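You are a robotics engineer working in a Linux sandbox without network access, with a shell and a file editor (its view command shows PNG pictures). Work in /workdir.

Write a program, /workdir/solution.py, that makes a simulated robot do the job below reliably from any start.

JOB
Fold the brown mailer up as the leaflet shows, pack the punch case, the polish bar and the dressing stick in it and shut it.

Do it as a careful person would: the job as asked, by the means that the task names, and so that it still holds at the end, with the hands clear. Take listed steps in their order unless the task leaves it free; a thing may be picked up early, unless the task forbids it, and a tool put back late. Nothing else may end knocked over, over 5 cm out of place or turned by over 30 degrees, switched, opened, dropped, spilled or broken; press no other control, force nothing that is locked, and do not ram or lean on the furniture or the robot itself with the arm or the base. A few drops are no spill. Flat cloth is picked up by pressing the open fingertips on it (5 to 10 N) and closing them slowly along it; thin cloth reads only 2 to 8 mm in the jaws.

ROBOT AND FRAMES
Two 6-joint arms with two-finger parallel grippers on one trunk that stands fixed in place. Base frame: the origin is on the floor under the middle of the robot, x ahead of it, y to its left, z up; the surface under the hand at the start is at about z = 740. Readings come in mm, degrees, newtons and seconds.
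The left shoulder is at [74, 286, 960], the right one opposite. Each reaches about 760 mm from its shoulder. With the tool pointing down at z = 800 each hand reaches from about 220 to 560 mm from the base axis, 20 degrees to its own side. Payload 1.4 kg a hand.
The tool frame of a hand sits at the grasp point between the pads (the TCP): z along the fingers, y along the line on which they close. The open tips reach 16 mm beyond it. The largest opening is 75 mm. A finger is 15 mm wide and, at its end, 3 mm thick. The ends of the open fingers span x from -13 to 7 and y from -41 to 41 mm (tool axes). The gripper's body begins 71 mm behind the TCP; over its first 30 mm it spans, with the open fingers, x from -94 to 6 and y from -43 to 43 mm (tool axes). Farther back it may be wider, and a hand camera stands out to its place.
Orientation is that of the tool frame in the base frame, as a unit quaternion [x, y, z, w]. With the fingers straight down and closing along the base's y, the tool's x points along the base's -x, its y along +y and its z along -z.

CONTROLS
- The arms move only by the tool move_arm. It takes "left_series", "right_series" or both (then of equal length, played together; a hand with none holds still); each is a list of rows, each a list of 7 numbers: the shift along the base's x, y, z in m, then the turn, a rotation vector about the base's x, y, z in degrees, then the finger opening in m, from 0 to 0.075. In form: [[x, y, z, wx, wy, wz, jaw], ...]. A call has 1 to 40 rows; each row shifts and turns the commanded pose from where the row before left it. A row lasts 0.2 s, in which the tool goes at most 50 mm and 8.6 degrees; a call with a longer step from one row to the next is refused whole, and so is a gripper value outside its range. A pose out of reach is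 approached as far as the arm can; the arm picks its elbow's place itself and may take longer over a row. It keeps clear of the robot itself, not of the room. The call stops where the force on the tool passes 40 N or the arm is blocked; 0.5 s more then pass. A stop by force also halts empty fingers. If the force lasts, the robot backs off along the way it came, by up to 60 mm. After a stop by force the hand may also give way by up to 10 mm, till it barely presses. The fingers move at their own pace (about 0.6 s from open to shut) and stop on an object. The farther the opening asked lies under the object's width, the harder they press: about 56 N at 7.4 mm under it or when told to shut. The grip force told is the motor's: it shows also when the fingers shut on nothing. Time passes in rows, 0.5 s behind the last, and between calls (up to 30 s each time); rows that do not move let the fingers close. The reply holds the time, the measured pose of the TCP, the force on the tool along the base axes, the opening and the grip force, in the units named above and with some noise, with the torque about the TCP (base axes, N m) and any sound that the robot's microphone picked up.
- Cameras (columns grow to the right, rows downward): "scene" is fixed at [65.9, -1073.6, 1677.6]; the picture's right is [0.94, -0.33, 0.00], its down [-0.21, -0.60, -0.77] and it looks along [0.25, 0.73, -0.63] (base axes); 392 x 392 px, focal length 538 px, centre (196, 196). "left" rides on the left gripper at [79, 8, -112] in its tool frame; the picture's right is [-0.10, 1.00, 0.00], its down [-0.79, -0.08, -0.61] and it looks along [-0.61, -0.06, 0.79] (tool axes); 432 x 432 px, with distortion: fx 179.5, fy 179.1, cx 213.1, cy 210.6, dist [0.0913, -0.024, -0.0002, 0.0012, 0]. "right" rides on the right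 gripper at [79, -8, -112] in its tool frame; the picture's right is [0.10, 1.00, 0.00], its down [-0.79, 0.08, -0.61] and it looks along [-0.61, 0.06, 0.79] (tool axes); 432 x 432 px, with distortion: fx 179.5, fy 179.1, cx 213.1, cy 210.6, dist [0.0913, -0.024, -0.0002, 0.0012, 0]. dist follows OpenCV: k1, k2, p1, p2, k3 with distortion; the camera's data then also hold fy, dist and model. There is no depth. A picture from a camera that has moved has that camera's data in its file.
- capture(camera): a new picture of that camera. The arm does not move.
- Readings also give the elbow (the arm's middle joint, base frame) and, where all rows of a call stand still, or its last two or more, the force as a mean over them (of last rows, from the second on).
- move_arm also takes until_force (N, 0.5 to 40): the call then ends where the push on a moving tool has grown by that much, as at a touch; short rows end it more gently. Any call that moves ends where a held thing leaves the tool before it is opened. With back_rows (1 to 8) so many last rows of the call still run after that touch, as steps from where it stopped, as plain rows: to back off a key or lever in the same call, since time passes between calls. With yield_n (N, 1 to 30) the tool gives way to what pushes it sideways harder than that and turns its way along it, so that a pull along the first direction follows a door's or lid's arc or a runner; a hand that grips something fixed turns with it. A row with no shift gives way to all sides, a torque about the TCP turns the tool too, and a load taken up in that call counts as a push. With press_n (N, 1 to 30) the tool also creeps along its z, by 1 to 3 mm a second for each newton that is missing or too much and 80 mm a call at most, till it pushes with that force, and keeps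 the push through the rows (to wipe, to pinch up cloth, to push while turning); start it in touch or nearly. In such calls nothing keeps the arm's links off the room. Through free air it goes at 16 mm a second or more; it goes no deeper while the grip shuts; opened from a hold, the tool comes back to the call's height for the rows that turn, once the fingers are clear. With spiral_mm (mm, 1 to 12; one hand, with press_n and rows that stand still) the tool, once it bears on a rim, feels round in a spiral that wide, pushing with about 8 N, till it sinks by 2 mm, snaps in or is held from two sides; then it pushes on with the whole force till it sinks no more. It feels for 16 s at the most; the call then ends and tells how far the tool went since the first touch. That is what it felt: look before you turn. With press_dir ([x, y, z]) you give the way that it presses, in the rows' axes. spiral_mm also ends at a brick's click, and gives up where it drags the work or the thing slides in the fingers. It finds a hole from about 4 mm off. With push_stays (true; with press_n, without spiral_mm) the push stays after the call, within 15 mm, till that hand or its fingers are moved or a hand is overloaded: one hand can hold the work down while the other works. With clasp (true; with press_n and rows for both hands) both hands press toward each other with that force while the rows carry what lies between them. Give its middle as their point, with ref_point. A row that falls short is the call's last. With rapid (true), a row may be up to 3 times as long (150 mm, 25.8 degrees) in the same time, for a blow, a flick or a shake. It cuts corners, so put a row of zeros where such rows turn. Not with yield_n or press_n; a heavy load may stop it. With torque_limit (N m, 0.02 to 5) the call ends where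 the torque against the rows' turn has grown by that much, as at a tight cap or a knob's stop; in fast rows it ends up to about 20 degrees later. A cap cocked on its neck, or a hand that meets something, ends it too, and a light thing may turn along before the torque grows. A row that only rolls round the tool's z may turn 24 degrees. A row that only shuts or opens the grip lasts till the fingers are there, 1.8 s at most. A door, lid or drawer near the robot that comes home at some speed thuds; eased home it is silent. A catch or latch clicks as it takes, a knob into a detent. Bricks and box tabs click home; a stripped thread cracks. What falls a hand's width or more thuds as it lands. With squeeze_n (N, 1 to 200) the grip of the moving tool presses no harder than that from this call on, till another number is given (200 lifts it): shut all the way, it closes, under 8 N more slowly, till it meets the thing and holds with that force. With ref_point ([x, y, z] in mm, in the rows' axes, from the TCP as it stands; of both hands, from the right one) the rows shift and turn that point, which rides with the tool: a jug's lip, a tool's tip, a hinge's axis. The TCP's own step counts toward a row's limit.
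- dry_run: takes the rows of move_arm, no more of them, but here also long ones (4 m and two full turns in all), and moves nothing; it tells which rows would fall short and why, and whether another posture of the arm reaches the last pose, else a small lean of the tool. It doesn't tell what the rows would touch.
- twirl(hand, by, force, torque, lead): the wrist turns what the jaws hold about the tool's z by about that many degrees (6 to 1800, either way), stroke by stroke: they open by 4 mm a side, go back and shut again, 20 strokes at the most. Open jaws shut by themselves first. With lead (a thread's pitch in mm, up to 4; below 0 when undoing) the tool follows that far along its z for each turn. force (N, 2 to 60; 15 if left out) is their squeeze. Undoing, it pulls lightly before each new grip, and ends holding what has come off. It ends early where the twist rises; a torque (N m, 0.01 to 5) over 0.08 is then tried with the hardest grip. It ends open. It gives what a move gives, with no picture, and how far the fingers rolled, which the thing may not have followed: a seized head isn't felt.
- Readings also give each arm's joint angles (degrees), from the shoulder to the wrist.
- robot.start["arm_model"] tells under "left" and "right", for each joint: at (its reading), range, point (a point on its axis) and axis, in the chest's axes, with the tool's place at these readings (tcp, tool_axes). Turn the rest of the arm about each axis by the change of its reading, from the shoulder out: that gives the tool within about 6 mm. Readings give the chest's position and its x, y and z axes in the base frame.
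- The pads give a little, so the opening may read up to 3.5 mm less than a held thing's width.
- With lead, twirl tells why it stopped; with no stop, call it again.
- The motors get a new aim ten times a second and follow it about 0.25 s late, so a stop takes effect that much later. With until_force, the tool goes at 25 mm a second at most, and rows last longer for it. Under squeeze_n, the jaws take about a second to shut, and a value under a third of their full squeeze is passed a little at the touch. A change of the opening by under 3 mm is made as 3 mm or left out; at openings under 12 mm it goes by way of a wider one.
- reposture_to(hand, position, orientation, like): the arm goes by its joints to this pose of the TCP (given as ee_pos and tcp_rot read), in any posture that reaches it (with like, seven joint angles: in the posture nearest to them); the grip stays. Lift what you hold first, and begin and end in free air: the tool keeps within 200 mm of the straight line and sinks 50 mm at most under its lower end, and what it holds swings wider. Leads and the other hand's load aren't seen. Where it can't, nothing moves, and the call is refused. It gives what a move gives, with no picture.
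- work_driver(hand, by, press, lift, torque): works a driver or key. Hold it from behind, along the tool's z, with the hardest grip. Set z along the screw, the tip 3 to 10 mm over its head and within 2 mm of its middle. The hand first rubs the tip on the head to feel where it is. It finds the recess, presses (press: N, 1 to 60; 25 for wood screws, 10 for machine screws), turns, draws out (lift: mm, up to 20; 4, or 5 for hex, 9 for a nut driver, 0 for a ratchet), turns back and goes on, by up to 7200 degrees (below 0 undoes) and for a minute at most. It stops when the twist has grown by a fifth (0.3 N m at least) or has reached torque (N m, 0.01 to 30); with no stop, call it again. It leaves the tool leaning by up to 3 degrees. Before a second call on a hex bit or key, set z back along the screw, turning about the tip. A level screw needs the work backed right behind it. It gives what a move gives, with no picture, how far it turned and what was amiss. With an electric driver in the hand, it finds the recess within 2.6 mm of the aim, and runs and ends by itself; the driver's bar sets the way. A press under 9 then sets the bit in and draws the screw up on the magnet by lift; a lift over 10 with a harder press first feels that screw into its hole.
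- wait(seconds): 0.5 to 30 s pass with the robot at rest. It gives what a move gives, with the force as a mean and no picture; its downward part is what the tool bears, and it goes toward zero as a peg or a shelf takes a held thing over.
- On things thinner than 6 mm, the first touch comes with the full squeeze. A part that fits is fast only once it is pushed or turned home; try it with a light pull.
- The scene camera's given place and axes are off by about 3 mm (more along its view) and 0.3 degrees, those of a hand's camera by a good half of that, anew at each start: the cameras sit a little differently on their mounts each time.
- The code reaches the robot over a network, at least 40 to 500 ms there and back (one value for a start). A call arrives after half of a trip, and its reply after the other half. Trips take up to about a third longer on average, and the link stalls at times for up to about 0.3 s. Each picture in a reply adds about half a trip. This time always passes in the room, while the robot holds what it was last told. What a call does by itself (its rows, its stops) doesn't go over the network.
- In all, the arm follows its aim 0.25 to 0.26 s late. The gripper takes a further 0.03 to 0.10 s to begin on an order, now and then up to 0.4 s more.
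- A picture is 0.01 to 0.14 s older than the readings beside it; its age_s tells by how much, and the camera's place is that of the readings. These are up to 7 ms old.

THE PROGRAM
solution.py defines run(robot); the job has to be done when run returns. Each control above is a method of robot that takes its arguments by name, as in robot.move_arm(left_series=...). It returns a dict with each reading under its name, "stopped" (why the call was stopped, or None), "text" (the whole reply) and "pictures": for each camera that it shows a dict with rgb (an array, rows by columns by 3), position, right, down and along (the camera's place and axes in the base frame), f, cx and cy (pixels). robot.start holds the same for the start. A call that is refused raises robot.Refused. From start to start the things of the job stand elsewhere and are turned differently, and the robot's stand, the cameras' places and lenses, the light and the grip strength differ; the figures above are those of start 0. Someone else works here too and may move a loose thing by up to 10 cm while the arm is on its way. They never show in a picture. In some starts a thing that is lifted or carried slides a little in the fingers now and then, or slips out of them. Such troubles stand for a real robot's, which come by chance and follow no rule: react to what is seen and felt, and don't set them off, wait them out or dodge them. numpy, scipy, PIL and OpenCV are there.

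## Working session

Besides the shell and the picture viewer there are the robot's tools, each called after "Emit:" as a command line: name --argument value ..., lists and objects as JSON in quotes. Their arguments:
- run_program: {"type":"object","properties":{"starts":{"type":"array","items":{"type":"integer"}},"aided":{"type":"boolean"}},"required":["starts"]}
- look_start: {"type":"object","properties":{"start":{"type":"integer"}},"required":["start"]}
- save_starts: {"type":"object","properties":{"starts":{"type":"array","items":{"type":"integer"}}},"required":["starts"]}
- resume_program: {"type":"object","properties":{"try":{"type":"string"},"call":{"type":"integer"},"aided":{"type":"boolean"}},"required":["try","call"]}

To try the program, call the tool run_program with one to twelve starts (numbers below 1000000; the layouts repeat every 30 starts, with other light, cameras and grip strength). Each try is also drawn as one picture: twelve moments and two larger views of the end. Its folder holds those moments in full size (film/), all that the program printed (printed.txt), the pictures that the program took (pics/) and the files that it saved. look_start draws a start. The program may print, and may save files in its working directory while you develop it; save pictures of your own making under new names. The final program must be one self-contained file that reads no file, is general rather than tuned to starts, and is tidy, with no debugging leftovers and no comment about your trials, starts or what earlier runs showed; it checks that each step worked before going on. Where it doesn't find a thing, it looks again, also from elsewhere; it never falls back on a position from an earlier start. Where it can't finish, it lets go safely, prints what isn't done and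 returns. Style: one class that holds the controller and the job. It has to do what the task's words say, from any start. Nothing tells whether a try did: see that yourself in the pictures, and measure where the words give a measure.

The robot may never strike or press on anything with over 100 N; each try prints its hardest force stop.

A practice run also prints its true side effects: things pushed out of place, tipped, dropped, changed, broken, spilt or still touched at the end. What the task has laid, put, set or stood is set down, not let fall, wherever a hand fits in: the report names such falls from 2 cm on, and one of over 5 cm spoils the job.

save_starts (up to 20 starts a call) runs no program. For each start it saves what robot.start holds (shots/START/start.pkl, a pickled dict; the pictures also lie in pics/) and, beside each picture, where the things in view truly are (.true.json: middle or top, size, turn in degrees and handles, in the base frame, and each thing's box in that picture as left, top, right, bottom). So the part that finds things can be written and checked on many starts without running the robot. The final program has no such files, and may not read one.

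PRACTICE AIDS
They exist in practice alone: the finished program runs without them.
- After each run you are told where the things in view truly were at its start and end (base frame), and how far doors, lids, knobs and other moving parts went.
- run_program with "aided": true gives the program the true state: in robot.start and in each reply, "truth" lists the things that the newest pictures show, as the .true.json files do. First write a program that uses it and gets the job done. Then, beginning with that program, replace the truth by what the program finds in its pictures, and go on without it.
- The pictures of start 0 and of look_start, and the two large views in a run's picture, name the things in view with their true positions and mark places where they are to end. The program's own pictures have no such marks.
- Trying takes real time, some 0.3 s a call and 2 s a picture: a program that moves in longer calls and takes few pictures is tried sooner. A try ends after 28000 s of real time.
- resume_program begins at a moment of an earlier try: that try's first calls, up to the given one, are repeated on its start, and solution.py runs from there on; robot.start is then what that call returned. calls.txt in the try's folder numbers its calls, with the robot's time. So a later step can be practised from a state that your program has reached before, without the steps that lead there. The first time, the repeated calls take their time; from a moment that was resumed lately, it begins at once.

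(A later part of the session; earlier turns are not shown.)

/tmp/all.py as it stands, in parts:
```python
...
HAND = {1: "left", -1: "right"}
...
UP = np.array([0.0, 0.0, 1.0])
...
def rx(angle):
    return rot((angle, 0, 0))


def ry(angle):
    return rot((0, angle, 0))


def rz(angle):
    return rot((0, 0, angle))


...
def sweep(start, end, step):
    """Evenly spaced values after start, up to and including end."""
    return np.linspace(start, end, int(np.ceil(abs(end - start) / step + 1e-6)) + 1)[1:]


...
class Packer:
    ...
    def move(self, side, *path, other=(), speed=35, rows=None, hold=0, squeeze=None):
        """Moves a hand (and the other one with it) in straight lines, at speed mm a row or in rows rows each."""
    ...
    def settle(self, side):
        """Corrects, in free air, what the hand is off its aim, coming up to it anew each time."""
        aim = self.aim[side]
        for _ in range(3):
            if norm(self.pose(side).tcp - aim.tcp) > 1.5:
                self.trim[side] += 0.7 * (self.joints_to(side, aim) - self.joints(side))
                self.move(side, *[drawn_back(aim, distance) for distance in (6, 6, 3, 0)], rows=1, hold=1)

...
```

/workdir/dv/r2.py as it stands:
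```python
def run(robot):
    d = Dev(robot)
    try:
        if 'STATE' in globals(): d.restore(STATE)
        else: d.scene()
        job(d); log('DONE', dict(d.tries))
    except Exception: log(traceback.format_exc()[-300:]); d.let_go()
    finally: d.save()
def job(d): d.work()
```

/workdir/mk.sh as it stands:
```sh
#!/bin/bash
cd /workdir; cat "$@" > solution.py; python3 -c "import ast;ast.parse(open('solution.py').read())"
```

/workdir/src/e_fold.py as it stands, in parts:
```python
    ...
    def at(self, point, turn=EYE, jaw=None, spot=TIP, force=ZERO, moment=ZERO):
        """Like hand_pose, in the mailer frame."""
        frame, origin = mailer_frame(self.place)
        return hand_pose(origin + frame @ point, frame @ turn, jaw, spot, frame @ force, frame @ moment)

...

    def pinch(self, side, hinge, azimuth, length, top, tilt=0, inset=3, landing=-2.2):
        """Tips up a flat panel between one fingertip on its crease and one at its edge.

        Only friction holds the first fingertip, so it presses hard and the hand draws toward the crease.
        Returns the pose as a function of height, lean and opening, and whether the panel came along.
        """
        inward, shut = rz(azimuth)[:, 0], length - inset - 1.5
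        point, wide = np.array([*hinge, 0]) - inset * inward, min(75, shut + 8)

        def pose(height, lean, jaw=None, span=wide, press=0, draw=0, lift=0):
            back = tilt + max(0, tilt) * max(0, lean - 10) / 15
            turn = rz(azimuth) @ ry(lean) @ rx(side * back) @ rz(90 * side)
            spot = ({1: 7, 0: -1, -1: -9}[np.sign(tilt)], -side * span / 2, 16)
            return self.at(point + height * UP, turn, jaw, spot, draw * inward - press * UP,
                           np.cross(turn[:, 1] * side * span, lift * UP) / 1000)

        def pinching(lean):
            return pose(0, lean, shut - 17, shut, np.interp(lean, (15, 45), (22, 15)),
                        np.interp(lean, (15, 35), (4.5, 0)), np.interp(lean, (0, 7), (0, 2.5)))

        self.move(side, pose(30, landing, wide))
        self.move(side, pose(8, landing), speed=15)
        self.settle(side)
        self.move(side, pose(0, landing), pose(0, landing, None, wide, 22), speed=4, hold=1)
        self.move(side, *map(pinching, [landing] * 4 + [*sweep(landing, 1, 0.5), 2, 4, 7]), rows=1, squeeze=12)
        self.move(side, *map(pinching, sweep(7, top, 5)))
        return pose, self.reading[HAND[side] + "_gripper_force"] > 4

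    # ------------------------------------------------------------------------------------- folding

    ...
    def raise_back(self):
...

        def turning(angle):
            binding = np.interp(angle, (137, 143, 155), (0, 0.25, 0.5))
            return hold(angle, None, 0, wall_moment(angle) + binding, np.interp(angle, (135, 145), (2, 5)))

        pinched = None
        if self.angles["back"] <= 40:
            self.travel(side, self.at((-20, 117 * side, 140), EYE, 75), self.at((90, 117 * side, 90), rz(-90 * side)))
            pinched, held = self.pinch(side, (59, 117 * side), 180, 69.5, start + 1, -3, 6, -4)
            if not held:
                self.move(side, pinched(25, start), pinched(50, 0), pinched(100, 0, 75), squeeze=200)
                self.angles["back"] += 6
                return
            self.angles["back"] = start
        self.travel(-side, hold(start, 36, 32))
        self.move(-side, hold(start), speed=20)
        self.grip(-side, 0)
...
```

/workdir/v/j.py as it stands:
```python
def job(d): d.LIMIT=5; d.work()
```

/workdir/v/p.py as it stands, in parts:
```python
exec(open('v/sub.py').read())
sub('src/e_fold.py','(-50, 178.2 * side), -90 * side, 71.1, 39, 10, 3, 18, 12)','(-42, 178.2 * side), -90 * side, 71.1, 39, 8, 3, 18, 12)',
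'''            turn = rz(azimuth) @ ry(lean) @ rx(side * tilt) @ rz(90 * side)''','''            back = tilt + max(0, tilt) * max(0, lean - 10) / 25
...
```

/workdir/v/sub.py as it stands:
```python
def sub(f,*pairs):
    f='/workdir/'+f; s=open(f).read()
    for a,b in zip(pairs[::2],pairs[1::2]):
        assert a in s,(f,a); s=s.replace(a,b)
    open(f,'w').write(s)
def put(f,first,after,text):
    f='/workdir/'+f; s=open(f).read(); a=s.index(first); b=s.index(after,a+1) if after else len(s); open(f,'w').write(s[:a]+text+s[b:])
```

```bash
cd /workdir && cat > /tmp/e5.py <<'EOF'
exec(open('/workdir/v/sub.py').read())
put('src/e_fold.py','    def pinch(self','    # ------------------------------------------------------------------------------------- folding','''    def pinch(self, side, hinge, azimuth, length, top, tilt=0, inset=3, heavy=False):
        """Tips up a flat panel between one fingertip on its crease and one at its edge.

        Only friction holds the first fingertip, so it presses hard and the hand draws toward the crease.
        Returns the pose as a function of height, lean and opening, and whether the panel came along.
        """
        landing, hard, squeeze, weight = (-3, 27, 16, 4) if heavy else (-2.2, 22, 12, 2.5)
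        inward, shut = rz(azimuth)[:, 0], length - inset - 1.5
        point, wide = np.array([*hinge, 0]) - inset * inward, min(75, shut + 8)

        def pose(height, lean, jaw=None, span=wide, press=0, draw=0, lift=0):
            back = tilt + max(0, tilt) * max(0, lean - 10) / 15
            turn = rz(azimuth) @ ry(lean) @ rx(side * back) @ rz(90 * side)
            spot = ({1: 7, 0: -1, -1: -9}[np.sign(tilt)], -side * span / 2, 16)
            return self.at(point + height * UP, turn, jaw, spot, draw * inward - press * UP,
                           np.cross(turn[:, 1] * side * span, lift * UP) / 1000)

        def pinching(lean):
            return pose(0, lean, shut - 17, shut, np.interp(lean, (15, 45), (hard, 15)),
                        np.interp(lean, (15, 35), (4.5, 0)), np.interp(lean, (0, 7), (0, weight)))

        self.move(side, pose(30, landing, wide))
        self.move(side, pose(8, landing), speed=15)
        self.settle(side)
        self.move(side, pose(0, landing), pose(0, landing, None, wide, hard), speed=4, hold=1)
        self.move(side, *map(pinching, [landing] * 4 + [*sweep(landing, 0, 0.5)]), rows=1, squeeze=12)
        self.move(side, *map(pinching, [0.5, 1, 2, 4, 7, *sweep(7, top, 5)]), squeeze=squeeze)
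        return pose, self.reading[HAND[side] + "_gripper_force"] > 4

''')
sub('src/e_fold.py','start + 1, -3, 6, -4)','start + 1, -3, 6, heavy=True)')
EOF
python3 /tmp/e5.py; awk '$1>=150 && $1<=200' runs/108_start50/moves.txt | grep -v both_to | cut -c1-170; sed -n '/== 143/,/== 206/p' runs/108_start50/log.txt | cut -c1-150 | head -30
```

```text
150 crease_front:1024 r at[-92 -68 26] e[-2.7 0.9 1.4] r[0 1 0] F[0 -1 -1] j75.1/0
151 crease_front:1025 r at[-99 -68 100] e[0.4 1.7 1.2] r[0 0 0] F[5 -1 0] j75.1/0
162 raise_front:1044 r at[-101 -68 94] e[1.3 0.4 1. ] r[0 0 0] F[0 -1 0] j75.1/0 l at[20 110 130] e[0.4 -0.2 0.7] r[0 0 0] F[1 -1 0] j0.0/29
163 raise_front:1045 r at[-101 -68 16] e[-0.2 0.1 0.6] r[0 0 0] F[-2 0 1] j75.1/0
164 hold_down:933 l at[36 -5 117] e[1.5 1.1 -0.7] r[0 0 0] F[-3 6 1] j0.0/29
165 hold_down:934 l at[36 -5 10] e[-0.6 -0. -0.3] r[0 0 0] F[-1 1 2] j0.0/29
166 hold_down:936 l at[36 -5 2] e[-4.9 6.6 -5.3] r[2 1 0] F[0 0 21] j0.0/29
167 raise_front:1048 r at[-101 -68 4] e[-0.1 -0. -0.1] r[0 0 0] F[0 1 1] j75.1/0
168 raise_front:1049 r at[-93 -68 4] e[-0.2 0.3 0.2] r[0 -1 0] F[1 0 0] j75.1/0
169 grip:787 r at[-93 -68 5] e[-0.1 0. 0. ] r[0 0 0] F[1 0 -1] j75.1/0
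170 let_go:1613 r at[-94 -67 95] e[1.5 -0.9 -0.1] r[0 -1 0] F[0 0 -2] j75.1/0
171 grip:787 l at[32 -6 4] e[1.4 -9.1 8.2] r[-3 0 0] F[0 -1 1] j24.8/0
172 let_go:1613 l at[33 50 75] e[-3.4 6.7 -7.5] r[2 0 0] F[2 -4 -4] j25.1/0
183 raise_front:1044 r at[-101 -68 94] e[0.8 -0.6 1. ] r[0 -1 0] F[3 -1 0] j75.1/0 l at[20 110 130] e[1.4 -0.3 0.8] r[0 0 0] F[1 0 0] j0.0/40
184 raise_front:1045 r at[-101 -68 16] e[0.1 -0.6 0.6] r[0 0 0] F[0 1 2] j75.1/0
185 hold_down:933 l at[36 -5 117] e[1.4 1. 1. ] r[0 0 0] F[2 -3 0] j0.0/41
186 hold_down:934 l at[36 -5 10] e[0.2 1.2 -0.3] r[0 0 0] F[-1 -1 2] j0.0/41
187 hold_down:936 l at[36 -5 2] e[-5.4 7.7 -5.4] r[2 1 0] F[-1 1 21] j0.0/40
188 raise_front:1048 r at[-101 -68 4] e[-0.5 -0.1 0.1] r[0 0 0] F[0 -1 1] j75.1/0
189 raise_front:1049 r at[-93 -68 4] e[2.9 -1.4 -0.1] r[0 -1 0] F[-6 0 1] j75.1/1
190 raise_front:1050 r at[-53 -68 60] e[-3.9 -1.3 1.2] r[-1 1 0] F[-5 -1 1] j28.6/2
191 raise_front:1051 r at[-4 -68 44] e[5.9 -0.9 0.4] r[-1 -1 0] F[-2 -2 2] j28.6/2
192 raise_front:1052 r at[-3 -68 43] e[2. -2. -1.2] r[-1 0 0] F[-2 1 5] j28.4/1
193 raise_front:1053 l at[36 -5 117] e[-1.7 0.7 0.1] r[0 0 0] F[1 2 -3] j0.0/41
194 raise_front:1054 r at[8 -68 27] e[-7.2 -2.6 2. ] r[-1 1 0] F[-2 0 23] j28.4/0
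195 raise_front:1055 r at[-12 -68 51] e[-10.4 -1. -8.2] r[-1 2 0] F[2 0 1] j28.4/0
196 raise_front:1056 r at[-58 -68 131] e[-0.2 -1.3 0.2] r[0 0 0] F[1 0 -1] j28.4/0
== 143 t=232 crease the front wall
   > 148 front=9
   > 149 front=40
   > 150 front=12
   look [334.1 -40.2  27.8] off truth [-1.1  0.4  0.1] at [334 -40  28]  
== 161 t=268 raise the front wall
   !! 168 ['stopped in row 3 (left hand): the force on the tool passed its limit at 40 N (the readings are from after the ']
   look [332.7 -38.6  27.8] off truth [-1.5  1.1  0. ] at [333 -39  28]  
== 182 t=303 raise the front wall
   > 190 front=80
   > 191 front=136
   > 192 lfrea=-4 rfrea=-4
   > 194 front=146 lfrea=-18 rfrea=-18
   > 195 front=107 lfrea=-7 rfrea=-7 m=[342 -36  29]
   > 196 front=83
   look [339.8 -35.   28.8] off truth [-1.5  0.7  0.1] at [340 -35  29]  
== 206 t=353 take the blank to where I raise the back wall
```

```bash
cd /workdir
python3 dv/mock.py 18 1 | tail -1 | cut -c1-60; ./mk.sh src/*.py dv/dev.py dv/r2.py v/j.py
```

```text
{'move the punch case aside': 1, 'move the polish bar aside'
```

Emit:
run_program --starts '[48,53,54,55,56,57]' --aided true

```text
start 48: the program ran to its end; ended at 1467 s after 698 calls; force stops 0; side effects: none; picture: runs/114_start48/film.png
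truly, at the start (base frame, mm): brown mailer middle [293.0, 83.0, 741.0], turned -104.0 degrees; punch case middle [486.0, 291.0, 748.0], turned -154.0 degrees; brown mailer inside top [296.0, 82.0, 743.0], turned -104.0 degrees; polish bar middle [556.0, -172.0, 748.0], turned -152.0 degrees; dressing stick middle [358.0, -248.0, 748.0], turned -141.0 degrees; brown mailer right back ear middle [354.0, -58.0, 741.0], turned to 0.0 degrees (shut 90.0, open 0.0); brown mailer right inner wall middle [240.0, -124.0, 741.0], turned to 0.0 degrees (shut 90.0, open 0.0); brown mailer right lid wing middle [448.0, -75.0, 741.0], turned to 0.0 degrees (shut 90.0, open 0.0); brown mailer right wall top middle [249.0, -86.0, 741.0], turned to 0.0 degrees (shut 90.0, open 0.0); brown mailer right outer wall middle [259.0, -48.0, 741.0], turned to -0.0 degrees (shut 90.0, open 0.0); brown mailer left outer wall middle [326.0, 214.0, 741.0], turned to -0.0 degrees (shut 90.0, open 0.0); brown mailer left front ear middle [231.0, 224.0, 741.0], turned to -0.0 degrees (shut 90.0, open 0.0); brown mailer left wall top middle [336.0, 252.0, 741.0], turned to 0.0 degrees (shut 90.0, open 0.0); brown mailer front wall middle [200.0, 107.0, 741.0], turned to -0.0 degrees (shut 90.0, open 0.0); brown mailer left back ear middle [414.0, 177.0, 741.0], turned to 0.0 degrees (shut 90.0, open 0.0); brown mailer back wall middle [385.0, 59.0, 741.0], turned to -0.0 degrees (shut 90.0, open 0.0)
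truly, at the end (base frame, mm): brown mailer right wall top middle [400.0, -98.0, 815.0], turned to 90.0 degrees (shut 90.0, open 0.0); brown mailer left wall top middle [398.0, 92.0, 815.0], turned to 90.3 degrees (shut 90.0, open 0.0); brown mailer right outer wall middle [400.0, -102.0, 778.0], turned to 89.6 degrees (shut 90.0, open 0.0); brown mailer right lid wing middle [401.0, -90.0, 785.0], turned to 89.6 degrees (shut 90.0, open 0.0); brown mailer left outer wall middle [398.0, 95.0, 778.0], turned to 89.6 degrees (shut 90.0, open 0.0); brown mailer left lid wing middle [399.0, 84.0, 785.0], turned to 89.9 degrees (shut 90.0, open 0.0); brown mailer right inner wall middle [400.0, -95.0, 779.0], turned to 89.4 degrees (shut 90.0, open 0.0); brown mailer left inner wall middle [398.0, 88.0, 779.0], turned to 89.1 degrees (shut 90.0, open 0.0); brown mailer lid middle [399.0, -3.0, 812.0], turned to 91.3 degrees (shut 90.0, open 0.0); brown mailer front wall middle [339.0, -4.0, 778.0], turned to 89.3 degrees (shut 90.0, open 0.0); brown mailer tuck flap middle [342.0, -4.0, 777.0], turned to 88.4 degrees (shut 90.0, open 0.0); brown mailer back wall middle [457.0, -3.0, 778.0], turned to 91.0 degrees (shut 90.0, open 0.0); scrap tray middle [405.0, -486.0, 755.0], turned -86.0 degrees; leaflet middle [781.0, 107.0, 873.0], turned -84.0 degrees
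truly, parts that move: brown mailer right back ear turns from 90 (shut) to 0 (open) degrees: 0 at the start, -36.5 to 163.6 on the way, 89.5 at the end; brown mailer right inner wall turns from 90 (shut) to 0 (open) degrees: 0 at the start, 0 to 112.9 on the way, 89.4 at the end; brown mailer right lid wing turns from 90 (shut) to 0 (open) degrees: 0 at the start, 0 to 169.5 on the way, 89.6 at the end; brown mailer right wall top turns from 90 (shut) to 0 (open) degrees: 0 at the start, -1.6 to 91.3 on the way, 90 at the end; brown mailer right outer wall turns from 90 (shut) to 0 (open) degrees: -0 at the start, -0.1 to 90.3 on the way, 89.6 at the end; brown mailer left outer wall turns from 90 (shut) to 0 (open) degrees: -0 at the start, -0.1 to 90 on the way, 89.6 at the end; brown mailer left front ear turns from 90 (shut) to 0 (open) degrees: -0 at the start, -3.4 to 167.2 on the way, 89.5 at the end; brown mailer left wall top turns from 90 (shut) to 0 (open) degrees: 0 at the start, -1.5 to 90.8 on the way, 90.3 at the end
Trouble as I raise the front wall: the arm was stopped: stopped in row 8 (right hand): the arm was blocked; the commanded pose is now the measured one

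start 53: the program ran to its end; ended at 1102 s after 605 calls; force stops 0; side effects: none; picture: runs/114_start53/film.png
truly, at the start (base frame, mm): brown mailer middle [328.0, 20.0, 741.0], turned -76.0 degrees; punch case middle [575.0, 348.0, 748.0], turned -52.0 degrees; brown mailer inside top [332.0, 21.0, 743.0], turned -76.0 degrees; polish bar middle [562.0, -131.0, 748.0], turned 6.0 degrees; dressing stick middle [358.0, -294.0, 748.0], turned -150.0 degrees; brown mailer right outer wall middle [360.0, -111.0, 741.0], turned to -0.0 degrees (shut 90.0, open 0.0); brown mailer right front ear middle [265.0, -120.0, 741.0], turned to -0.0 degrees (shut 90.0, open 0.0); brown mailer left outer wall middle [296.0, 152.0, 741.0], turned to -0.0 degrees (shut 90.0, open 0.0); brown mailer right wall top middle [369.0, -150.0, 741.0], turned to 0.0 degrees (shut 90.0, open 0.0); brown mailer right inner wall middle [378.0, -188.0, 741.0], turned to 0.0 degrees (shut 90.0, open 0.0); brown mailer left wall top middle [287.0, 190.0, 741.0], turned to 0.0 degrees (shut 90.0, open 0.0); brown mailer left back ear middle [391.0, 160.0, 741.0], turned to 0.0 degrees (shut 90.0, open 0.0); brown mailer left front ear middle [208.0, 116.0, 741.0], turned to -0.0 degrees (shut 90.0, open 0.0); brown mailer back wall middle [421.0, 43.0, 741.0], turned to -0.0 degrees (shut 90.0, open 0.0); brown mailer left inner wall middle [278.0, 228.0, 741.0], turned to 0.0 degrees (shut 90.0, open 0.0); brown mailer front wall middle [235.0, -2.0, 741.0], turned to -0.0 degrees (shut 90.0, open 0.0)
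truly, at the end (base frame, mm): brown mailer middle [500.0, 253.0, 741.0], turned 149.0 degrees; punch case middle [543.0, 348.0, 748.0], turned -51.0 degrees; brown mailer inside top [498.0, 250.0, 743.0], turned 149.0 degrees; polish bar middle [547.0, -331.0, 748.0], turned -11.0 degrees; dressing stick middle [358.0, -360.0, 748.0], turned -151.0 degrees; brown mailer tuck flap middle [471.0, 204.0, 962.0], turned to 0.7 degrees (shut 90.0, open 0.0); brown mailer right lid wing middle [369.0, 255.0, 872.0], turned to -16.0 degrees (shut 90.0, open 0.0); brown mailer lid middle [471.0, 203.0, 872.0], turned to 0.2 degrees (shut 90.0, open 0.0); brown mailer right inner wall middle [403.0, 311.0, 814.0], turned to 72.2 degrees (shut 90.0, open 0.0); brown mailer right wall top middle [373.0, 329.0, 799.0], turned to 41.3 degrees (shut 90.0, open 0.0); brown mailer right back ear middle [401.0, 275.0, 776.0], turned to 86.9 degrees (shut 90.0, open 0.0); brown mailer right outer wall middle [395.0, 316.0, 769.0], turned to 47.5 degrees (shut 90.0, open 0.0); brown mailer right front ear middle [434.0, 332.0, 778.0], turned to 85.7 degrees (shut 90.0, open 0.0); brown mailer back wall middle [470.0, 202.0, 778.0], turned to 90.4 degrees (shut 90.0, open 0.0); brown mailer left lid wing middle [569.0, 145.0, 872.0], turned to 1.0 degrees (shut 90.0, open 0.0); brown mailer front wall middle [531.0, 305.0, 778.0], turned to 87.9 degrees (shut 90.0, open 0.0)
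truly, parts that move: brown mailer right outer wall turns from 90 (shut) to 0 (open) degrees: -0 at the start, -0.1 to 90.4 on the way, 47.5 at the end; brown mailer right front ear turns from 90 (shut) to 0 (open) degrees: -0 at the start, -1.8 to 164.9 on the way, 85.7 at the end; brown mailer left outer wall turns from 90 (shut) to 0 (open) degrees: -0 at the start, -0.1 to 90 on the way, 89.6 at the end; brown mailer right wall top turns from 90 (shut) to 0 (open) degrees: 0 at the start, -1.3 to 77.8 on the way, 41.3 at the end; brown mailer right inner wall turns from 90 (shut) to 0 (open) degrees: 0 at the start, 0 to 124 on the way, 72.2 at the end; brown mailer left wall top turns from 90 (shut) to 0 (open) degrees: 0 at the start, -1.5 to 87 on the way, 85.2 at the end; brown mailer left back ear turns from 90 (shut) to 0 (open) degrees: 0 at the start, -34.8 to 164.8 on the way, 89.5 at the end; brown mailer left front ear turns from 90 (shut) to 0 (open) degrees: -0 at the start, -1.8 to 161.5 on the way, 89.5 at the end

start 54: the program ran to its end; ended at 1406 s after 743 calls; force stops 1, the hardest at 40 N; side effects: none; picture: runs/114_start54/film.png
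truly, at the start (base frame, mm): brown mailer middle [322.0, 2.0, 741.0], turned -86.0 degrees; punch case middle [534.0, 263.0, 748.0], turned 150.0 degrees; brown mailer inside top [326.0, 3.0, 743.0], turned -86.0 degrees; polish bar middle [317.0, -302.0, 748.0], turned 153.0 degrees; dressing stick middle [496.0, -345.0, 748.0], turned -1.0 degrees; brown mailer left outer wall middle [314.0, 137.0, 741.0], turned to -0.0 degrees (shut 90.0, open 0.0); brown mailer right inner wall middle [335.0, -211.0, 741.0], turned to 0.0 degrees (shut 90.0, open 0.0); brown mailer left wall top middle [311.0, 177.0, 741.0], turned to 0.0 degrees (shut 90.0, open 0.0); brown mailer right wall top middle [333.0, -172.0, 741.0], turned to 0.0 degrees (shut 90.0, open 0.0); brown mailer left back ear middle [409.0, 129.0, 741.0], turned to 0.0 degrees (shut 90.0, open 0.0); brown mailer left front ear middle [221.0, 118.0, 741.0], turned to -0.0 degrees (shut 90.0, open 0.0); brown mailer left inner wall middle [309.0, 216.0, 741.0], turned to 0.0 degrees (shut 90.0, open 0.0); brown mailer right outer wall middle [330.0, -132.0, 741.0], turned to -0.0 degrees (shut 90.0, open 0.0); brown mailer right front ear middle [236.0, -125.0, 741.0], turned to -0.0 degrees (shut 90.0, open 0.0); brown mailer back wall middle [418.0, 8.0, 741.0], turned to -0.0 degrees (shut 90.0, open 0.0); brown mailer front wall middle [227.0, -3.0, 741.0], turned to -0.0 degrees (shut 90.0, open 0.0)
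truly, at the end (base frame, mm): brown mailer left wall top middle [402.0, 101.0, 815.0], turned to 89.7 degrees (shut 90.0, open 0.0); brown mailer right wall top middle [391.0, -90.0, 815.0], turned to 88.9 degrees (shut 90.0, open 0.0); brown mailer left outer wall middle [402.0, 104.0, 778.0], turned to 89.6 degrees (shut 90.0, open 0.0); brown mailer left lid wing middle [403.0, 93.0, 785.0], turned to 89.5 degrees (shut 90.0, open 0.0); brown mailer left inner wall middle [401.0, 97.0, 779.0], turned to 89.7 degrees (shut 90.0, open 0.0); brown mailer right outer wall middle [391.0, -93.0, 778.0], turned to 89.6 degrees (shut 90.0, open 0.0); brown mailer right lid wing middle [393.0, -82.0, 785.0], turned to 89.2 degrees (shut 90.0, open 0.0); brown mailer right inner wall middle [392.0, -86.0, 779.0], turned to 90.6 degrees (shut 90.0, open 0.0); brown mailer lid middle [397.0, 6.0, 812.0], turned to 91.3 degrees (shut 90.0, open 0.0); brown mailer front wall middle [337.0, 9.0, 778.0], turned to 89.3 degrees (shut 90.0, open 0.0); brown mailer tuck flap middle [340.0, 9.0, 777.0], turned to 88.4 degrees (shut 90.0, open 0.0); brown mailer back wall middle [455.0, 2.0, 778.0], turned to 91.0 degrees (shut 90.0, open 0.0); scrap tray middle [345.0, -520.0, 755.0], turned -88.0 degrees; leaflet middle [746.0, 56.0, 873.0], turned -91.0 degrees
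truly, parts that move: brown mailer left outer wall turns from 90 (shut) to 0 (open) degrees: -0 at the start, -0.1 to 90.3 on the way, 89.6 at the end; brown mailer right inner wall turns from 90 (shut) to 0 (open) degrees: 0 at the start, 0 to 124.8 on the way, 90.6 at the end; brown mailer left wall top turns from 90 (shut) to 0 (open) degrees: 0 at the start, -1.5 to 90.6 on the way, 89.7 at the end; brown mailer right wall top turns from 90 (shut) to 0 (open) degrees: 0 at the start, -1.4 to 90.8 on the way, 88.9 at the end; brown mailer left back ear turns from 90 (shut) to 0 (open) degrees: 0 at the start, -36.1 to 162.2 on the way, 89.5 at the end; brown mailer left front ear turns from 90 (shut) to 0 (open) degrees: -0 at the start, -2.6 to 165.4 on the way, 89.5 at the end; brown mailer left inner wall turns from 90 (shut) to 0 (open) degrees: 0 at the start, 0 to 109.9 on the way, 89.7 at the end; brown mailer right outer wall turns from 90 (shut) to 0 (open) degrees: -0 at the start, -0.1 to 90.5 on the way, 89.6 at the end
Trouble as I raise the front wall: the arm was stopped: stopped in row 3 (left hand): the force on the tool passed its limit at 40 N (the readings are from after the stop); the commanded pose is now the measured one

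start 55: the program ran to its end; ended at 357 s after 201 calls; force stops 5, the hardest at 48 N; side effects: none; picture: runs/114_start55/film.png
truly, at the start (base frame, mm): brown mailer middle [303.0, -76.0, 741.0], turned -75.0 degrees; punch case middle [492.0, 243.0, 748.0], turned 135.0 degrees; brown mailer inside top [306.0, -74.0, 743.0], turned -75.0 degrees; polish bar middle [370.0, -390.0, 748.0], turned 115.0 degrees; dressing stick middle [581.0, -337.0, 748.0], turned -24.0 degrees; brown mailer left outer wall middle [268.0, 55.0, 741.0], turned to -0.0 degrees (shut 90.0, open 0.0); brown mailer left wall top middle [258.0, 94.0, 741.0], turned to 0.0 degrees (shut 90.0, open 0.0); brown mailer left back ear middle [363.0, 66.0, 741.0], turned to 0.0 degrees (shut 90.0, open 0.0); brown mailer left front ear middle [181.0, 18.0, 741.0], turned to -0.0 degrees (shut 90.0, open 0.0); brown mailer left inner wall middle [248.0, 132.0, 741.0], turned to 0.0 degrees (shut 90.0, open 0.0); brown mailer back wall middle [395.0, -51.0, 741.0], turned to -0.0 degrees (shut 90.0, open 0.0); brown mailer front wall middle [210.0, -100.0, 741.0], turned to -0.0 degrees (shut 90.0, open 0.0); brown mailer right inner wall middle [357.0, -283.0, 741.0], turned to 0.0 degrees (shut 90.0, open 0.0); brown mailer right wall top middle [347.0, -245.0, 741.0], turned to 0.0 degrees (shut 90.0, open 0.0); brown mailer right outer wall middle [337.0, -206.0, 741.0], turned to -0.0 degrees (shut 90.0, open 0.0); brown mailer left lid wing middle [457.0, 83.0, 741.0], turned to 0.0 degrees (shut 90.0, open 0.0)
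truly, at the end (base frame, mm): brown mailer middle [330.0, -33.0, 742.0], turned -62.0 degrees; punch case middle [546.0, 288.0, 748.0], turned 135.0 degrees; brown mailer inside top [333.0, -31.0, 743.0], turned -62.0 degrees; polish bar middle [370.0, -390.0, 748.0], turned 115.0 degrees; dressing stick middle [542.0, -335.0, 748.0], turned -24.0 degrees; brown mailer right wall top middle [411.0, -187.0, 742.0], turned to -0.1 degrees (shut 90.0, open 0.0); brown mailer right outer wall middle [393.0, -152.0, 742.0], turned to 0.1 degrees (shut 90.0, open 0.0); brown mailer right inner wall middle [430.0, -222.0, 742.0], turned to 0.1 degrees (shut 90.0, open 0.0); brown mailer left back ear middle [356.0, 119.0, 742.0], turned to 0.0 degrees (shut 90.0, open 0.0); brown mailer right front ear middle [303.0, -184.0, 742.0], turned to 0.2 degrees (shut 90.0, open 0.0); brown mailer left lid wing middle [444.0, 157.0, 742.0], turned to 0.0 degrees (shut 90.0, open 0.0); brown mailer left wall top middle [248.0, 122.0, 742.0], turned to -0.1 degrees (shut 90.0, open 0.0); brown mailer left inner wall middle [230.0, 157.0, 742.0], turned to 0.1 degrees (shut 90.0, open 0.0); brown mailer left outer wall middle [267.0, 87.0, 742.0], turned to 0.0 degrees (shut 90.0, open 0.0); brown mailer right back ear middle [470.0, -96.0, 742.0], turned to 0.1 degrees (shut 90.0, open 0.0); brown mailer front wall middle [246.0, -77.0, 742.0], turned to 0.1 degrees (shut 90.0, open 0.0)
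truly, parts that move: brown mailer left outer wall turns from 90 (shut) to 0 (open) degrees: -0 at the start, -0 to 0.1 on the way, 0 at the end; brown mailer left wall top turns from 90 (shut) to 0 (open) degrees: 0 at the start, -0.1 to 0 on the way, -0.1 at the end; brown mailer left back ear turns from 90 (shut) to 0 (open) degrees: 0 at the start, 0 to 0 on the way, 0 at the end; brown mailer left front ear turns from 90 (shut) to 0 (open) degrees: -0 at the start, -0 to -0 on the way, 0 at the end; brown mailer left inner wall turns from 90 (shut) to 0 (open) degrees: 0 at the start, 0 to 0.1 on the way, 0.1 at the end; brown mailer back wall turns from 90 (shut) to 0 (open) degrees: -0 at the start, -0.1 to -0 on the way, -0.1 at the end; brown mailer front wall turns from 90 (shut) to 0 (open) degrees: -0 at the start, -0 to 0.4 on the way, 0.1 at the end; brown mailer right inner wall turns from 90 (shut) to 0 (open) degrees: 0 at the start, 0 to 0.1 on the way, 0.1 at the end
Trouble as I crease the front wall: the arm was stopped: stopped in row 3 (right hand): the force on the tool passed its limit at 43 N (the readings are from after the stop); the commanded pose is now the measured one
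Trouble as I crease the front wall: the arm was stopped: stopped in row 6 (right hand): the force on the tool passed its limit at 44 N (the readings are from after the stop); the commanded pose is now the measured one
Trouble as I crease the front wall: the arm was stopped: stopped in row 3 (right hand): the force on the tool passed its limit at 46 N (the readings are from after the stop); the commanded pose is now the measured one
Trouble as I crease the front wall: the arm was stopped: stopped in row 3 (right hand): the force on the tool passed its limit at 45 N (the readings are from after the stop); the commanded pose is now the measured one
Trouble as I crease the front wall: the arm was stopped: stopped in row 3 (right hand): the force on the tool passed its limit at 48 N (the readings are from after the stop); the commanded pose is now the measured one

start 56: the program ran to its end; ended at 1124 s after 608 calls; force stops 0; side effects: none; picture: runs/114_start56/film.png
truly, at the start (base frame, mm): brown mailer middle [368.0, 44.0, 741.0], turned -63.0 degrees; punch case middle [513.0, 342.0, 748.0], turned -97.0 degrees; brown mailer inside top [371.0, 46.0, 743.0], turned -63.0 degrees; polish bar middle [341.0, -277.0, 748.0], turned 178.0 degrees; dressing stick middle [335.0, -358.0, 748.0], turned -4.0 degrees; brown mailer right front ear middle [338.0, -107.0, 741.0], turned to -0.0 degrees (shut 90.0, open 0.0); brown mailer front wall middle [283.0, 1.0, 741.0], turned to -0.0 degrees (shut 90.0, open 0.0); brown mailer right outer wall middle [428.0, -77.0, 741.0], turned to -0.0 degrees (shut 90.0, open 0.0); brown mailer right wall top middle [446.0, -113.0, 741.0], turned to 0.0 degrees (shut 90.0, open 0.0); brown mailer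 right inner wall middle [464.0, -148.0, 741.0], turned to 0.0 degrees (shut 90.0, open 0.0); brown mailer left inner wall middle [272.0, 235.0, 741.0], turned to 0.0 degrees (shut 90.0, open 0.0); brown mailer right back ear middle [506.0, -23.0, 741.0], turned to 0.0 degrees (shut 90.0, open 0.0); brown mailer left wall top middle [289.0, 200.0, 741.0], turned to 0.0 degrees (shut 90.0, open 0.0); brown mailer left front ear middle [229.0, 110.0, 741.0], turned to -0.0 degrees (shut 90.0, open 0.0); brown mailer back wall middle [453.0, 87.0, 741.0], turned to -0.0 degrees (shut 90.0, open 0.0); brown mailer left back ear middle [398.0, 195.0, 741.0], turned to 0.0 degrees (shut 90.0, open 0.0)
truly, at the end (base frame, mm): brown mailer right wall top middle [388.0, -105.0, 815.0], turned to 89.1 degrees (shut 90.0, open 0.0); brown mailer left wall top middle [383.0, 85.0, 815.0], turned to 89.3 degrees (shut 90.0, open 0.0); brown mailer right outer wall middle [388.0, -108.0, 778.0], turned to 89.6 degrees (shut 90.0, open 0.0); brown mailer right lid wing middle [389.0, -97.0, 785.0], turned to 89.2 degrees (shut 90.0, open 0.0); brown mailer right inner wall middle [388.0, -101.0, 779.0], turned to 90.3 degrees (shut 90.0, open 0.0); brown mailer left outer wall middle [383.0, 89.0, 778.0], turned to 89.6 degrees (shut 90.0, open 0.0); brown mailer left lid wing middle [385.0, 77.0, 785.0], turned to 90.2 degrees (shut 90.0, open 0.0); brown mailer left inner wall middle [383.0, 82.0, 779.0], turned to 90.1 degrees (shut 90.0, open 0.0); brown mailer lid middle [386.0, -10.0, 812.0], turned to 91.3 degrees (shut 90.0, open 0.0); brown mailer front wall middle [326.0, -11.0, 778.0], turned to 89.3 degrees (shut 90.0, open 0.0); brown mailer tuck flap middle [329.0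, -11.0, 777.0], turned to 88.4 degrees (shut 90.0, open 0.0); brown mailer back wall middle [444.0, -8.0, 778.0], turned to 91.0 degrees (shut 90.0, open 0.0); scrap tray middle [395.0, -470.0, 755.0], turned -88.0 degrees; leaflet middle [782.0, 63.0, 873.0], turned -87.0 degrees
truly, parts that move: brown mailer right front ear turns from 90 (shut) to 0 (open) degrees: -0 at the start, -16.9 to 166.2 on the way, 89.5 at the end; brown mailer front wall turns from 90 (shut) to 0 (open) degrees: -0 at the start, -0 to 145.1 on the way, 89.3 at the end; brown mailer right outer wall turns from 90 (shut) to 0 (open) degrees: -0 at the start, -0.1 to 90.3 on the way, 89.6 at the end; brown mailer right wall top turns from 90 (shut) to 0 (open) degrees: 0 at the start, -0.8 to 90.5 on the way, 89.1 at the end; brown mailer right inner wall turns from 90 (shut) to 0 (open) degrees: 0 at the start, 0 to 111.2 on the way, 90.3 at the end; brown mailer left inner wall turns from 90 (shut) to 0 (open) degrees: 0 at the start, 0 to 110.4 on the way, 90.1 at the end; brown mailer right back ear turns from 90 (shut) to 0 (open) degrees: 0 at the start, -26.8 to 165.2 on the way, 89.5 at the end; brown mailer left wall top turns from 90 (shut) to 0 (open) degrees: 0 at the start, -1.5 to 90.2 on the way, 89.3 at the end

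start 57: the program ran to its end; ended at 1537 s after 848 calls; force stops 0; side effects: none; picture: runs/114_start57/film.png
truly, at the start (base frame, mm): brown mailer middle [372.0, 45.0, 741.0], turned -89.0 degrees; punch case middle [620.0, 321.0, 748.0], turned 93.0 degrees; brown mailer inside top [376.0, 45.0, 743.0], turned -89.0 degrees; polish bar middle [560.0, -230.0, 748.0], turned 149.0 degrees; dressing stick middle [361.0, -315.0, 748.0], turned -6.0 degrees; brown mailer left outer wall middle [370.0, 180.0, 741.0], turned to -0.0 degrees (shut 90.0, open 0.0); brown mailer right inner wall middle [376.0, -169.0, 741.0], turned to 0.0 degrees (shut 90.0, open 0.0); brown mailer right wall top middle [375.0, -130.0, 741.0], turned to 0.0 degrees (shut 90.0, open 0.0); brown mailer left wall top middle [370.0, 220.0, 741.0], turned to 0.0 degrees (shut 90.0, open 0.0); brown mailer left front ear middle [276.0, 165.0, 741.0], turned to -0.0 degrees (shut 90.0, open 0.0); brown mailer right outer wall middle [375.0, -90.0, 741.0], turned to -0.0 degrees (shut 90.0, open 0.0); brown mailer left inner wall middle [369.0, 259.0, 741.0], turned to 0.0 degrees (shut 90.0, open 0.0); brown mailer left back ear middle [465.0, 168.0, 741.0], turned to 0.0 degrees (shut 90.0, open 0.0); brown mailer right front ear middle [280.0, -78.0, 741.0], turned to -0.0 degrees (shut 90.0, open 0.0); brown mailer front wall middle [277.0, 43.0, 741.0], turned to -0.0 degrees (shut 90.0, open 0.0); brown mailer back wall middle [468.0, 47.0, 741.0], turned to -0.0 degrees (shut 90.0, open 0.0)
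truly, at the end (base frame, mm): brown mailer middle [390.0, 7.0, 741.0], turned -88.0 degrees; brown mailer right inner wall middle [395.0, -119.0, 815.0], turned to 70.7 degrees (shut 90.0, open 0.0); brown mailer right wall top middle [396.0, -148.0, 792.0], turned to 36.1 degrees (shut 90.0, open 0.0); brown mailer left wall top middle [386.0, 102.0, 815.0], turned to 89.2 degrees (shut 90.0, open 0.0); brown mailer left outer wall middle [386.0, 105.0, 778.0], turned to 89.6 degrees (shut 90.0, open 0.0); brown mailer left lid wing middle [387.0, 94.0, 785.0], turned to 89.5 degrees (shut 90.0, open 0.0); brown mailer left front ear middle [352.0, 100.0, 777.0], turned to 89.5 degrees (shut 90.0, open 0.0); brown mailer left inner wall middle [386.0, 98.0, 779.0], turned to 90.2 degrees (shut 90.0, open 0.0); brown mailer right outer wall middle [395.0, -120.0, 765.0], turned to 40.2 degrees (shut 90.0, open 0.0); brown mailer right front ear middle [360.0, -91.0, 777.0], turned to 86.3 degrees (shut 90.0, open 0.0); brown mailer lid middle [390.0, 7.0, 812.0], turned to 91.2 degrees (shut 90.0, open 0.0); brown mailer tuck flap middle [333.0, 4.0, 777.0], turned to 88.4 degrees (shut 90.0, open 0.0); brown mailer front wall middle [330.0, 4.0, 778.0], turned to 88.3 degrees (shut 90.0, open 0.0); brown mailer back wall middle [448.0, 9.0, 778.0], turned to 91.0 degrees (shut 90.0, open 0.0); scrap tray middle [445.0, -520.0, 755.0], turned -88.0 degrees
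truly, parts that move: brown mailer left outer wall turns from 90 (shut) to 0 (open) degrees: -0 at the start, -0.2 to 90 on the way, 89.6 at the end; brown mailer right inner wall turns from 90 (shut) to 0 (open) degrees: 0 at the start, 0 to 119.7 on the way, 70.7 at the end; brown mailer right wall top turns from 90 (shut) to 0 (open) degrees: 0 at the start, -1.4 to 69.8 on the way, 36.1 at the end; brown mailer left wall top turns from 90 (shut) to 0 (open) degrees: 0 at the start, -1.4 to 90.6 on the way, 89.2 at the end; brown mailer left front ear turns from 90 (shut) to 0 (open) degrees: -0 at the start, -16 to 166.6 on the way, 89.5 at the end; brown mailer right outer wall turns from 90 (shut) to 0 (open) degrees: -0 at the start, -0.1 to 90.3 on the way, 40.2 at the end; brown mailer left inner wall turns from 90 (shut) to 0 (open) degrees: 0 at the start, 0 to 110.4 on the way, 90.2 at the end; brown mailer left back ear turns from 90 (shut) to 0 (open) degrees: 0 at the start, -26.9 to 164.5 on the way, 89.5 at the end
Trouble as I seat the first wall: the arm was stopped: stopped in row 5 (right hand): the arm was blocked (hand on something outside); the commanded pose is now the measured one
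```

```bash
cd /workdir && ./sm.sh 114 x | sed 's/{[^}]*}//g' | cut -c1-700; grep -h "pinch:97[0-9]" runs/114*/moves.txt | grep "81 -*125" | cut -c1-110
```

```text
114_start48 s:pu@47 s:po@71 s:po@90 s:dr@112 >CF@134 >CF@150 CF@166 RF@184 RF@203 >RB@229 RB@245 RB@262 >EL@287 EL@303 ER@329 CL@354 CR@372 SF@390 WR@407 WL@451 SEAT@486 p:pu@508 p:po@536 p:dr@564 p:dr@583 GL@611 GR@634 T@654 LID@676 None@698  Trouble as I raise the front wall: the arm was stopped: stopped in row 8 (right hand): the arm was blocked; the commanded pose is now the measured one
114_start53 s:pu@47 s:po@67 s:po@89 s:dr@116 >CF@141 >CF@157 CF@173 RF@191 >RB@217 RB@233 >EL@261 EL@277 SF@308 ER@325 SF@351 CL@368 CR@386 WR@406 ?WR@459 WR@475 WL@524 >SEAT@558 >SEAT@573 RuntimeError: the mailer is not to be seen 
114_start54 s:pu@47 s:po@71 >CF@93 >CF@109 CF@125 RF@143 RF@167 >RB@191 RB@207 RB@224 >EL@249 EL@265 ER@292 CL@317 CR@336 SF@355 WR@372 SF@425 ?WR@442 WR@458 WL@508 SEAT@544 p:pu@567 p:po@597 p:dr@625 GL@652 GR@673 T@695 LID@719 None@743  Trouble as I raise the front wall: the arm was stopped: stopped in row 3 (left hand): the force on the tool passed its limit at 40 N (the readings are from after the stop); the commanded pose is now the measured one
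114_start55 s:pu@47 s:dr@71 >CF@88 CF@104 CF@124 CF@144 CF@163 CF@182 CF@201  Trouble as I crease the front wall: the arm was stopped: stopped in row 3 (right hand): the force on the tool passed its limit at 43 N (the readings are from after the stop); the commanded pose is now the measured one | Trouble as I crease the front wall: the arm was stopped: stopped in row 6 (right hand): the force on the tool passed its limit at 44 N (the readings are from after the stop); the com
114_start56 s:po@47 s:po@72 >CF@94 >CF@110 CF@126 RF@144 >RB@170 RB@186 >EL@212 EL@228 ER@253 SB@278 CL@295 CR@313 SF@331 WR@348 WL@384 SEAT@418 p:pu@441 p:po@469 p:dr@496 GL@522 GR@544 T@564 LID@586 None@608  
114_start57 s:pu@47 s:pu@70 s:po@92 s:po@111 s:dr@137 >CF@159 >CF@175 CF@191 RF@209 >RB@235 RB@251 >EL@276 EL@292 ER@320 CL@346 CR@364 SB@382 SF@399 WR@416 SF@471 ?WR@488 >WR@504 WR@520 >WL@568 WL@584 >SEAT@619 SEAT@635 >p:pu@654 p:pu@670 p:po@701 p:dr@730 GL@759 GR@781 T@803 LID@826 None@848  Trouble as I seat the first wall: the arm was stopped: stopped in row 5 (right hand): the arm was blocked (hand on something outside); the commanded pose is now the measured one
251 pinch:970 l at[81 125 27] e[-7.1 0.6 -9.8] r[1 2 0] F[-1 -2 15] j45.0/0
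268 pinch:970 l at[81 125 27] e[-2. 0.6 -0.7] r[0 0 1] F[-1 -1 18] j63.2/12
242 pinch:970 r at[81 -125 27] e[-2.3 0.1 -3.5] r[0 1 -1] F[-1 1 18] j62.6/10
213 pinch:970 r at[81 -125 27] e[-5.3 -2.7 -10.2] r[-1 2 0] F[0 0 12] j45.0/0
230 pinch:970 r at[81 -125 27] e[-2.1 1.2 -2.6] r[1 0 0] F[-3 1 18] j62.8/11
193 pinch:970 r at[81 -125 27] e[-1.6 -1.1 -0.3] r[1 0 -1] F[-1 1 15] j62.6/13
257 pinch:970 l at[81 125 27] e[-0.5 0.2 1.4] r[0 0 0] F[-1 1 17] j62.3/14
```

```bash
cd /workdir; awk '$1>=104 && $1<=135' runs/114_start55/moves.txt | grep -v both_to | cut -c1-150; grep -v "^   >\|pack" runs/114_start55/log.txt | cut -c1-130 | head -16
```

```text
105 crease_front:1023 r at[-97 -68 110] e[0.8 0.1 0.2] r[0 0 0] F[-1 -1 -1] j74.9/0
106 pinch:965 r at[-99 -68 29] e[-0.5 1.2 0.5] r[0 0 0] F[3 1 0] j74.9/0
107 pinch:966 r at[-99 -68 7] e[-1.1 1.1 0.8] r[0 0 0] F[0 0 1] j74.9/0
108 settle:784 r at[-99 -68 7] e[-0.5 0. -1.3] r[0 0 0] F[-2 1 1] j74.9/0
109 pinch:968 r at[-99 -68 -1] e[-5.3 1.2 -0.7] r[0 1 0] F[1 0 19] j74.9/0
110 pinch:969 r at[-96 -68 0] e[-2.4 3.9 0.1] r[1 -2 0] F[1 0 4] j68.9/0
111 grip:787 r at[-98 -64 0] e[-1.5 0.1 -0.3] r[0 0 0] F[0 -1 6] j74.9/0
112 let_go:1616 r at[-101 -66 90] e[-9.2 -2.2 -5.8] r[-1 1 0] F[1 1 -2] j74.9/0
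113 grip:787 l at[160 176 190] e[0. 0.1 0. ] r[0 0 0] F[0 0 0] j75.1/0
114 let_go:1616 l at[177 226 263] e[-0.7 1. -0.4] r[0 0 0] F[-3 -1 -2] j75.1/0
125 crease_front:1023 r at[-97 -68 110] e[1.3 -1.3 2.1] r[0 0 0] F[4 -2 0] j74.9/0
126 pinch:965 r at[-99 -68 29] e[-0.1 -1.3 1.1] r[0 0 0] F[4 1 0] j74.9/0
127 pinch:966 r at[-99 -68 7] e[0.2 -1.3 0.3] r[0 0 0] F[0 2 2] j74.9/0
128 pinch:968 r at[-99 -68 -1] e[-5.8 0.6 -0.1] r[0 1 0] F[-1 1 20] j74.9/0
129 pinch:969 r at[-96 -68 0] e[-8. 0.2 -2.3] r[0 -1 0] F[0 1 20] j68.9/14
130 pinch:970 r at[-89 -68 21] e[-10.3 4.3 -19. ] r[1 -37 0] F[-1 0 4] j66.6/0
131 grip:787 r at[-99 -64 2] e[-1.7 -0.5 0.1] r[0 0 0] F[0 -1 6] j74.5/0
132 let_go:1616 r at[-97 -66 92] e[-8.1 -3.4 -4.9] r[-1 1 0] F[-2 0 -1] j74.5/0
133 grip:787 l at[155 174 189] e[0.3 0.3 0. ] r[0 0 0] F[1 0 0] j75.1/0
134 let_go:1616 l at[171 224 262] e[-0.5 -0.2 -2. ] r[0 0 0] F[-7 0 -4] j75.1/0
cal True [297.9 -68.5  15.3] [303. -76.  15.]
== 47 t=80 move the punch case aside
   look [297.9 -68.7  15.3] off truth [-0.  -0.2  0. ] at [298 -69  15]  
== 71 t=117 move the dressing stick aside
   look [297.8 -68.7  15.3] off truth [-0.1 -0.2  0. ] at [298 -69  15]  
== 88 t=144 take the blank to where I crease the front wall
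   look [316.5 -40.4  29.2] off truth [ 0.7 -1.  -0.1] at [316 -40  29]  
== 104 t=174 crease the front wall
   !! 109 ["right hand out of reach, approached as far as the arm can: row 7 (row 7: the arm would meet the robot's body; "]
   !! 110 ['stopped in row 3 (right hand): the force on the tool passed its limit at 43 N (the readings are from after the']
   look [317.7 -37.7  28.9] off truth [ 1.  -0.3  0.6] at [318 -38  29]  
== 124 t=208 crease the front wall
   !! 128 ["right hand out of reach, approached as far as the arm can: row 7 (row 7: the arm would meet the robot's body; "]
   !! 129 ["right hand out of reach, approached as far as the arm can: row 1 (row 1: the arm would meet the robot's body; "]
   !! 130 ['stopped in row 6 (right hand): the force on the tool passed its limit at 44 N (the readings are from after the']
   look [320.2 -34.1  28.8] off truth [ 0.5 -0.7  0.5] at [320 -34  29]  
```

```bash
cd /workdir && awk '$1>=184 && $1<=193' runs/114_start48/moves.txt | grep -v both_to | cut -c1-150; echo; awk '$1>=143 && $1<=157' runs/114_start54/moves.txt | grep -v both_to | cut -c1-150; grep -h '!!' runs/114_start5[45]/log.txt runs/114_start48/log.txt | cut -c1-150 | head -12; grep "^1[0-9][0-9]" runs/114_start55/calls.txt | sed -n 8,14p | cut -c1-200
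```

```text
185 raise_front:1045 l at[-100 68 97] e[1.2 0.2 1.7] r[0 0 0] F[1 1 1] j74.6/0 r at[20 -110 130] e[1.9 0. 1.1] r[0 0 0] F[2 0 1] j0.0/42
186 raise_front:1046 l at[-100 68 19] e[0.2 0.4 1.7] r[0 0 0] F[0 0 3] j74.6/0
187 hold_down:933 r at[36 5 117] e[-0.2 -0.4 0.2] r[0 0 0] F[-3 -2 1] j0.0/42
188 hold_down:934 r at[36 5 10] e[-0.6 0.1 0.5] r[0 0 0] F[0 0 3] j0.0/42
189 hold_down:936 r at[36 5 2] e[-4.3 3.8 3.4] r[1 1 1] F[0 0 2] j0.0/42
190 grip:787 r at[32 9 5] e[0.1 5.1 5.3] r[2 0 1] F[0 -1 3] j24.7/0
191 let_go:1616 r at[33 -48 75] e[-4.7 -10. -12.8] r[-3 0 0] F[2 4 -3] j25.0/0
192 grip:787 l at[-101 68 20] e[0. 0. 0.] r[0 0 0] F[0 0 0] j74.6/0
193 let_go:1616 l at[-100 68 110] e[-0.2 0.8 -0.5] r[0 0 0] F[0 0 -2] j74.6/0

144 raise_front:1045 r at[-100 -68 96] e[0.2 -0.3 0.3] r[0 0 0] F[3 -1 0] j75.0/0 l at[20 110 130] e[-0.3 0.4 -0.5] r[0 0 0] F[2 -1 0] j0.0/41
145 raise_front:1046 r at[-100 -68 18] e[0.7 0.4 0.1] r[0 0 0] F[-1 0 2] j75.0/0
146 hold_down:933 l at[36 -5 117] e[1.5 0.7 -0.4] r[0 0 0] F[-2 5 1] j0.0/41
147 hold_down:934 l at[36 -5 10] e[-1.5 -0.2 0.6] r[0 0 0] F[1 -1 2] j0.0/42
148 settle:784 l at[36 -5 10] e[1. -0.6 -1.1] r[0 0 0] F[0 1 1] j0.0/42
149 settle:784 l at[36 -5 10] e[-1. 1.2 -0.8] r[0 0 0] F[-1 2 0] j0.0/42
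150 settle:784 l at[36 -5 10] e[0.5 -1.1 0.6] r[0 0 0] F[0 1 1] j0.0/42
151 hold_down:936 l at[36 -5 2] e[-1.8 5.7 -6.1] r[2 0 0] F[0 0 21] j0.0/41
152 raise_front:1049 r at[-100 -68 6] e[-0.2 -0.2 -0.8] r[0 0 0] F[0 0 2] j75.0/0
153 raise_front:1050 r at[-93 -68 6] e[-2.3 0.5 -1.3] r[0 0 0] F[2 0 0] j75.0/0
154 grip:787 r at[-95 -67 5] e[1.9 -0.4 -0.3] r[0 0 0] F[1 -1 0] j75.0/0
155 let_go:1616 r at[-95 -67 95] e[1.7 -0.8 1.4] r[0 -1 0] F[-1 0 -4] j75.0/0
156 grip:787 l at[35 -6 3] e[0.6 -9.2 8.2] r[-3 0 -1] F[1 0 1] j24.8/0
157 let_go:1616 l at[34 49 74] e[-1.1 7.5 -6.2] r[2 0 0] F[0 -3 -2] j25.0/0
   !! 153 ['stopped in row 3 (left hand): the force on the tool passed its limit at 40 N (the readings are from after the ']
   !! 386 ['stopped in row 9 (right hand): the held thing left the tool; the commanded pose is now the measured one']
   !! 387 ['stopped in row 5 (right hand): the held thing left the tool; the commanded pose is now the measured one']
   !! 388 ['stopped in row 1 (right hand): the held thing left the tool; the commanded pose is now the measured one']
   !! 391 ['stopped in row 4 (right hand): the held thing left the tool; the commanded pose is now the measured one']
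   !! 395 ['stopped in row 4 (right hand): the held thing left the tool; the commanded pose is now the measured one']
   !! 467 ['stopped in row 15 (right hand): the held thing left the tool; the commanded pose is now the measured one']
   !! 471 ['stopped in row 3 (right hand): the held thing left the tool; the commanded pose is now the measured one']
   !! 482 ['stopped in row 1 (right hand): the held thing left the tool; the commanded pose is now the measured one']
   !! 493 ['heard: click, click']
   !! 520 ['stopped in row 12 (left hand): the held thing left the tool; the commanded pose is now the measured one']
   !! 521 ['stopped in row 2 (left hand): the held thing left the tool; the commanded pose is now the measured one']
107 183.4 s move_arm
108 185.1 s move_arm
109 187.1 s move_arm
110 188.2 s move_arm
111 189.9 s move_arm
112 191.6 s move_arm
113 193.0 s move_arm
```

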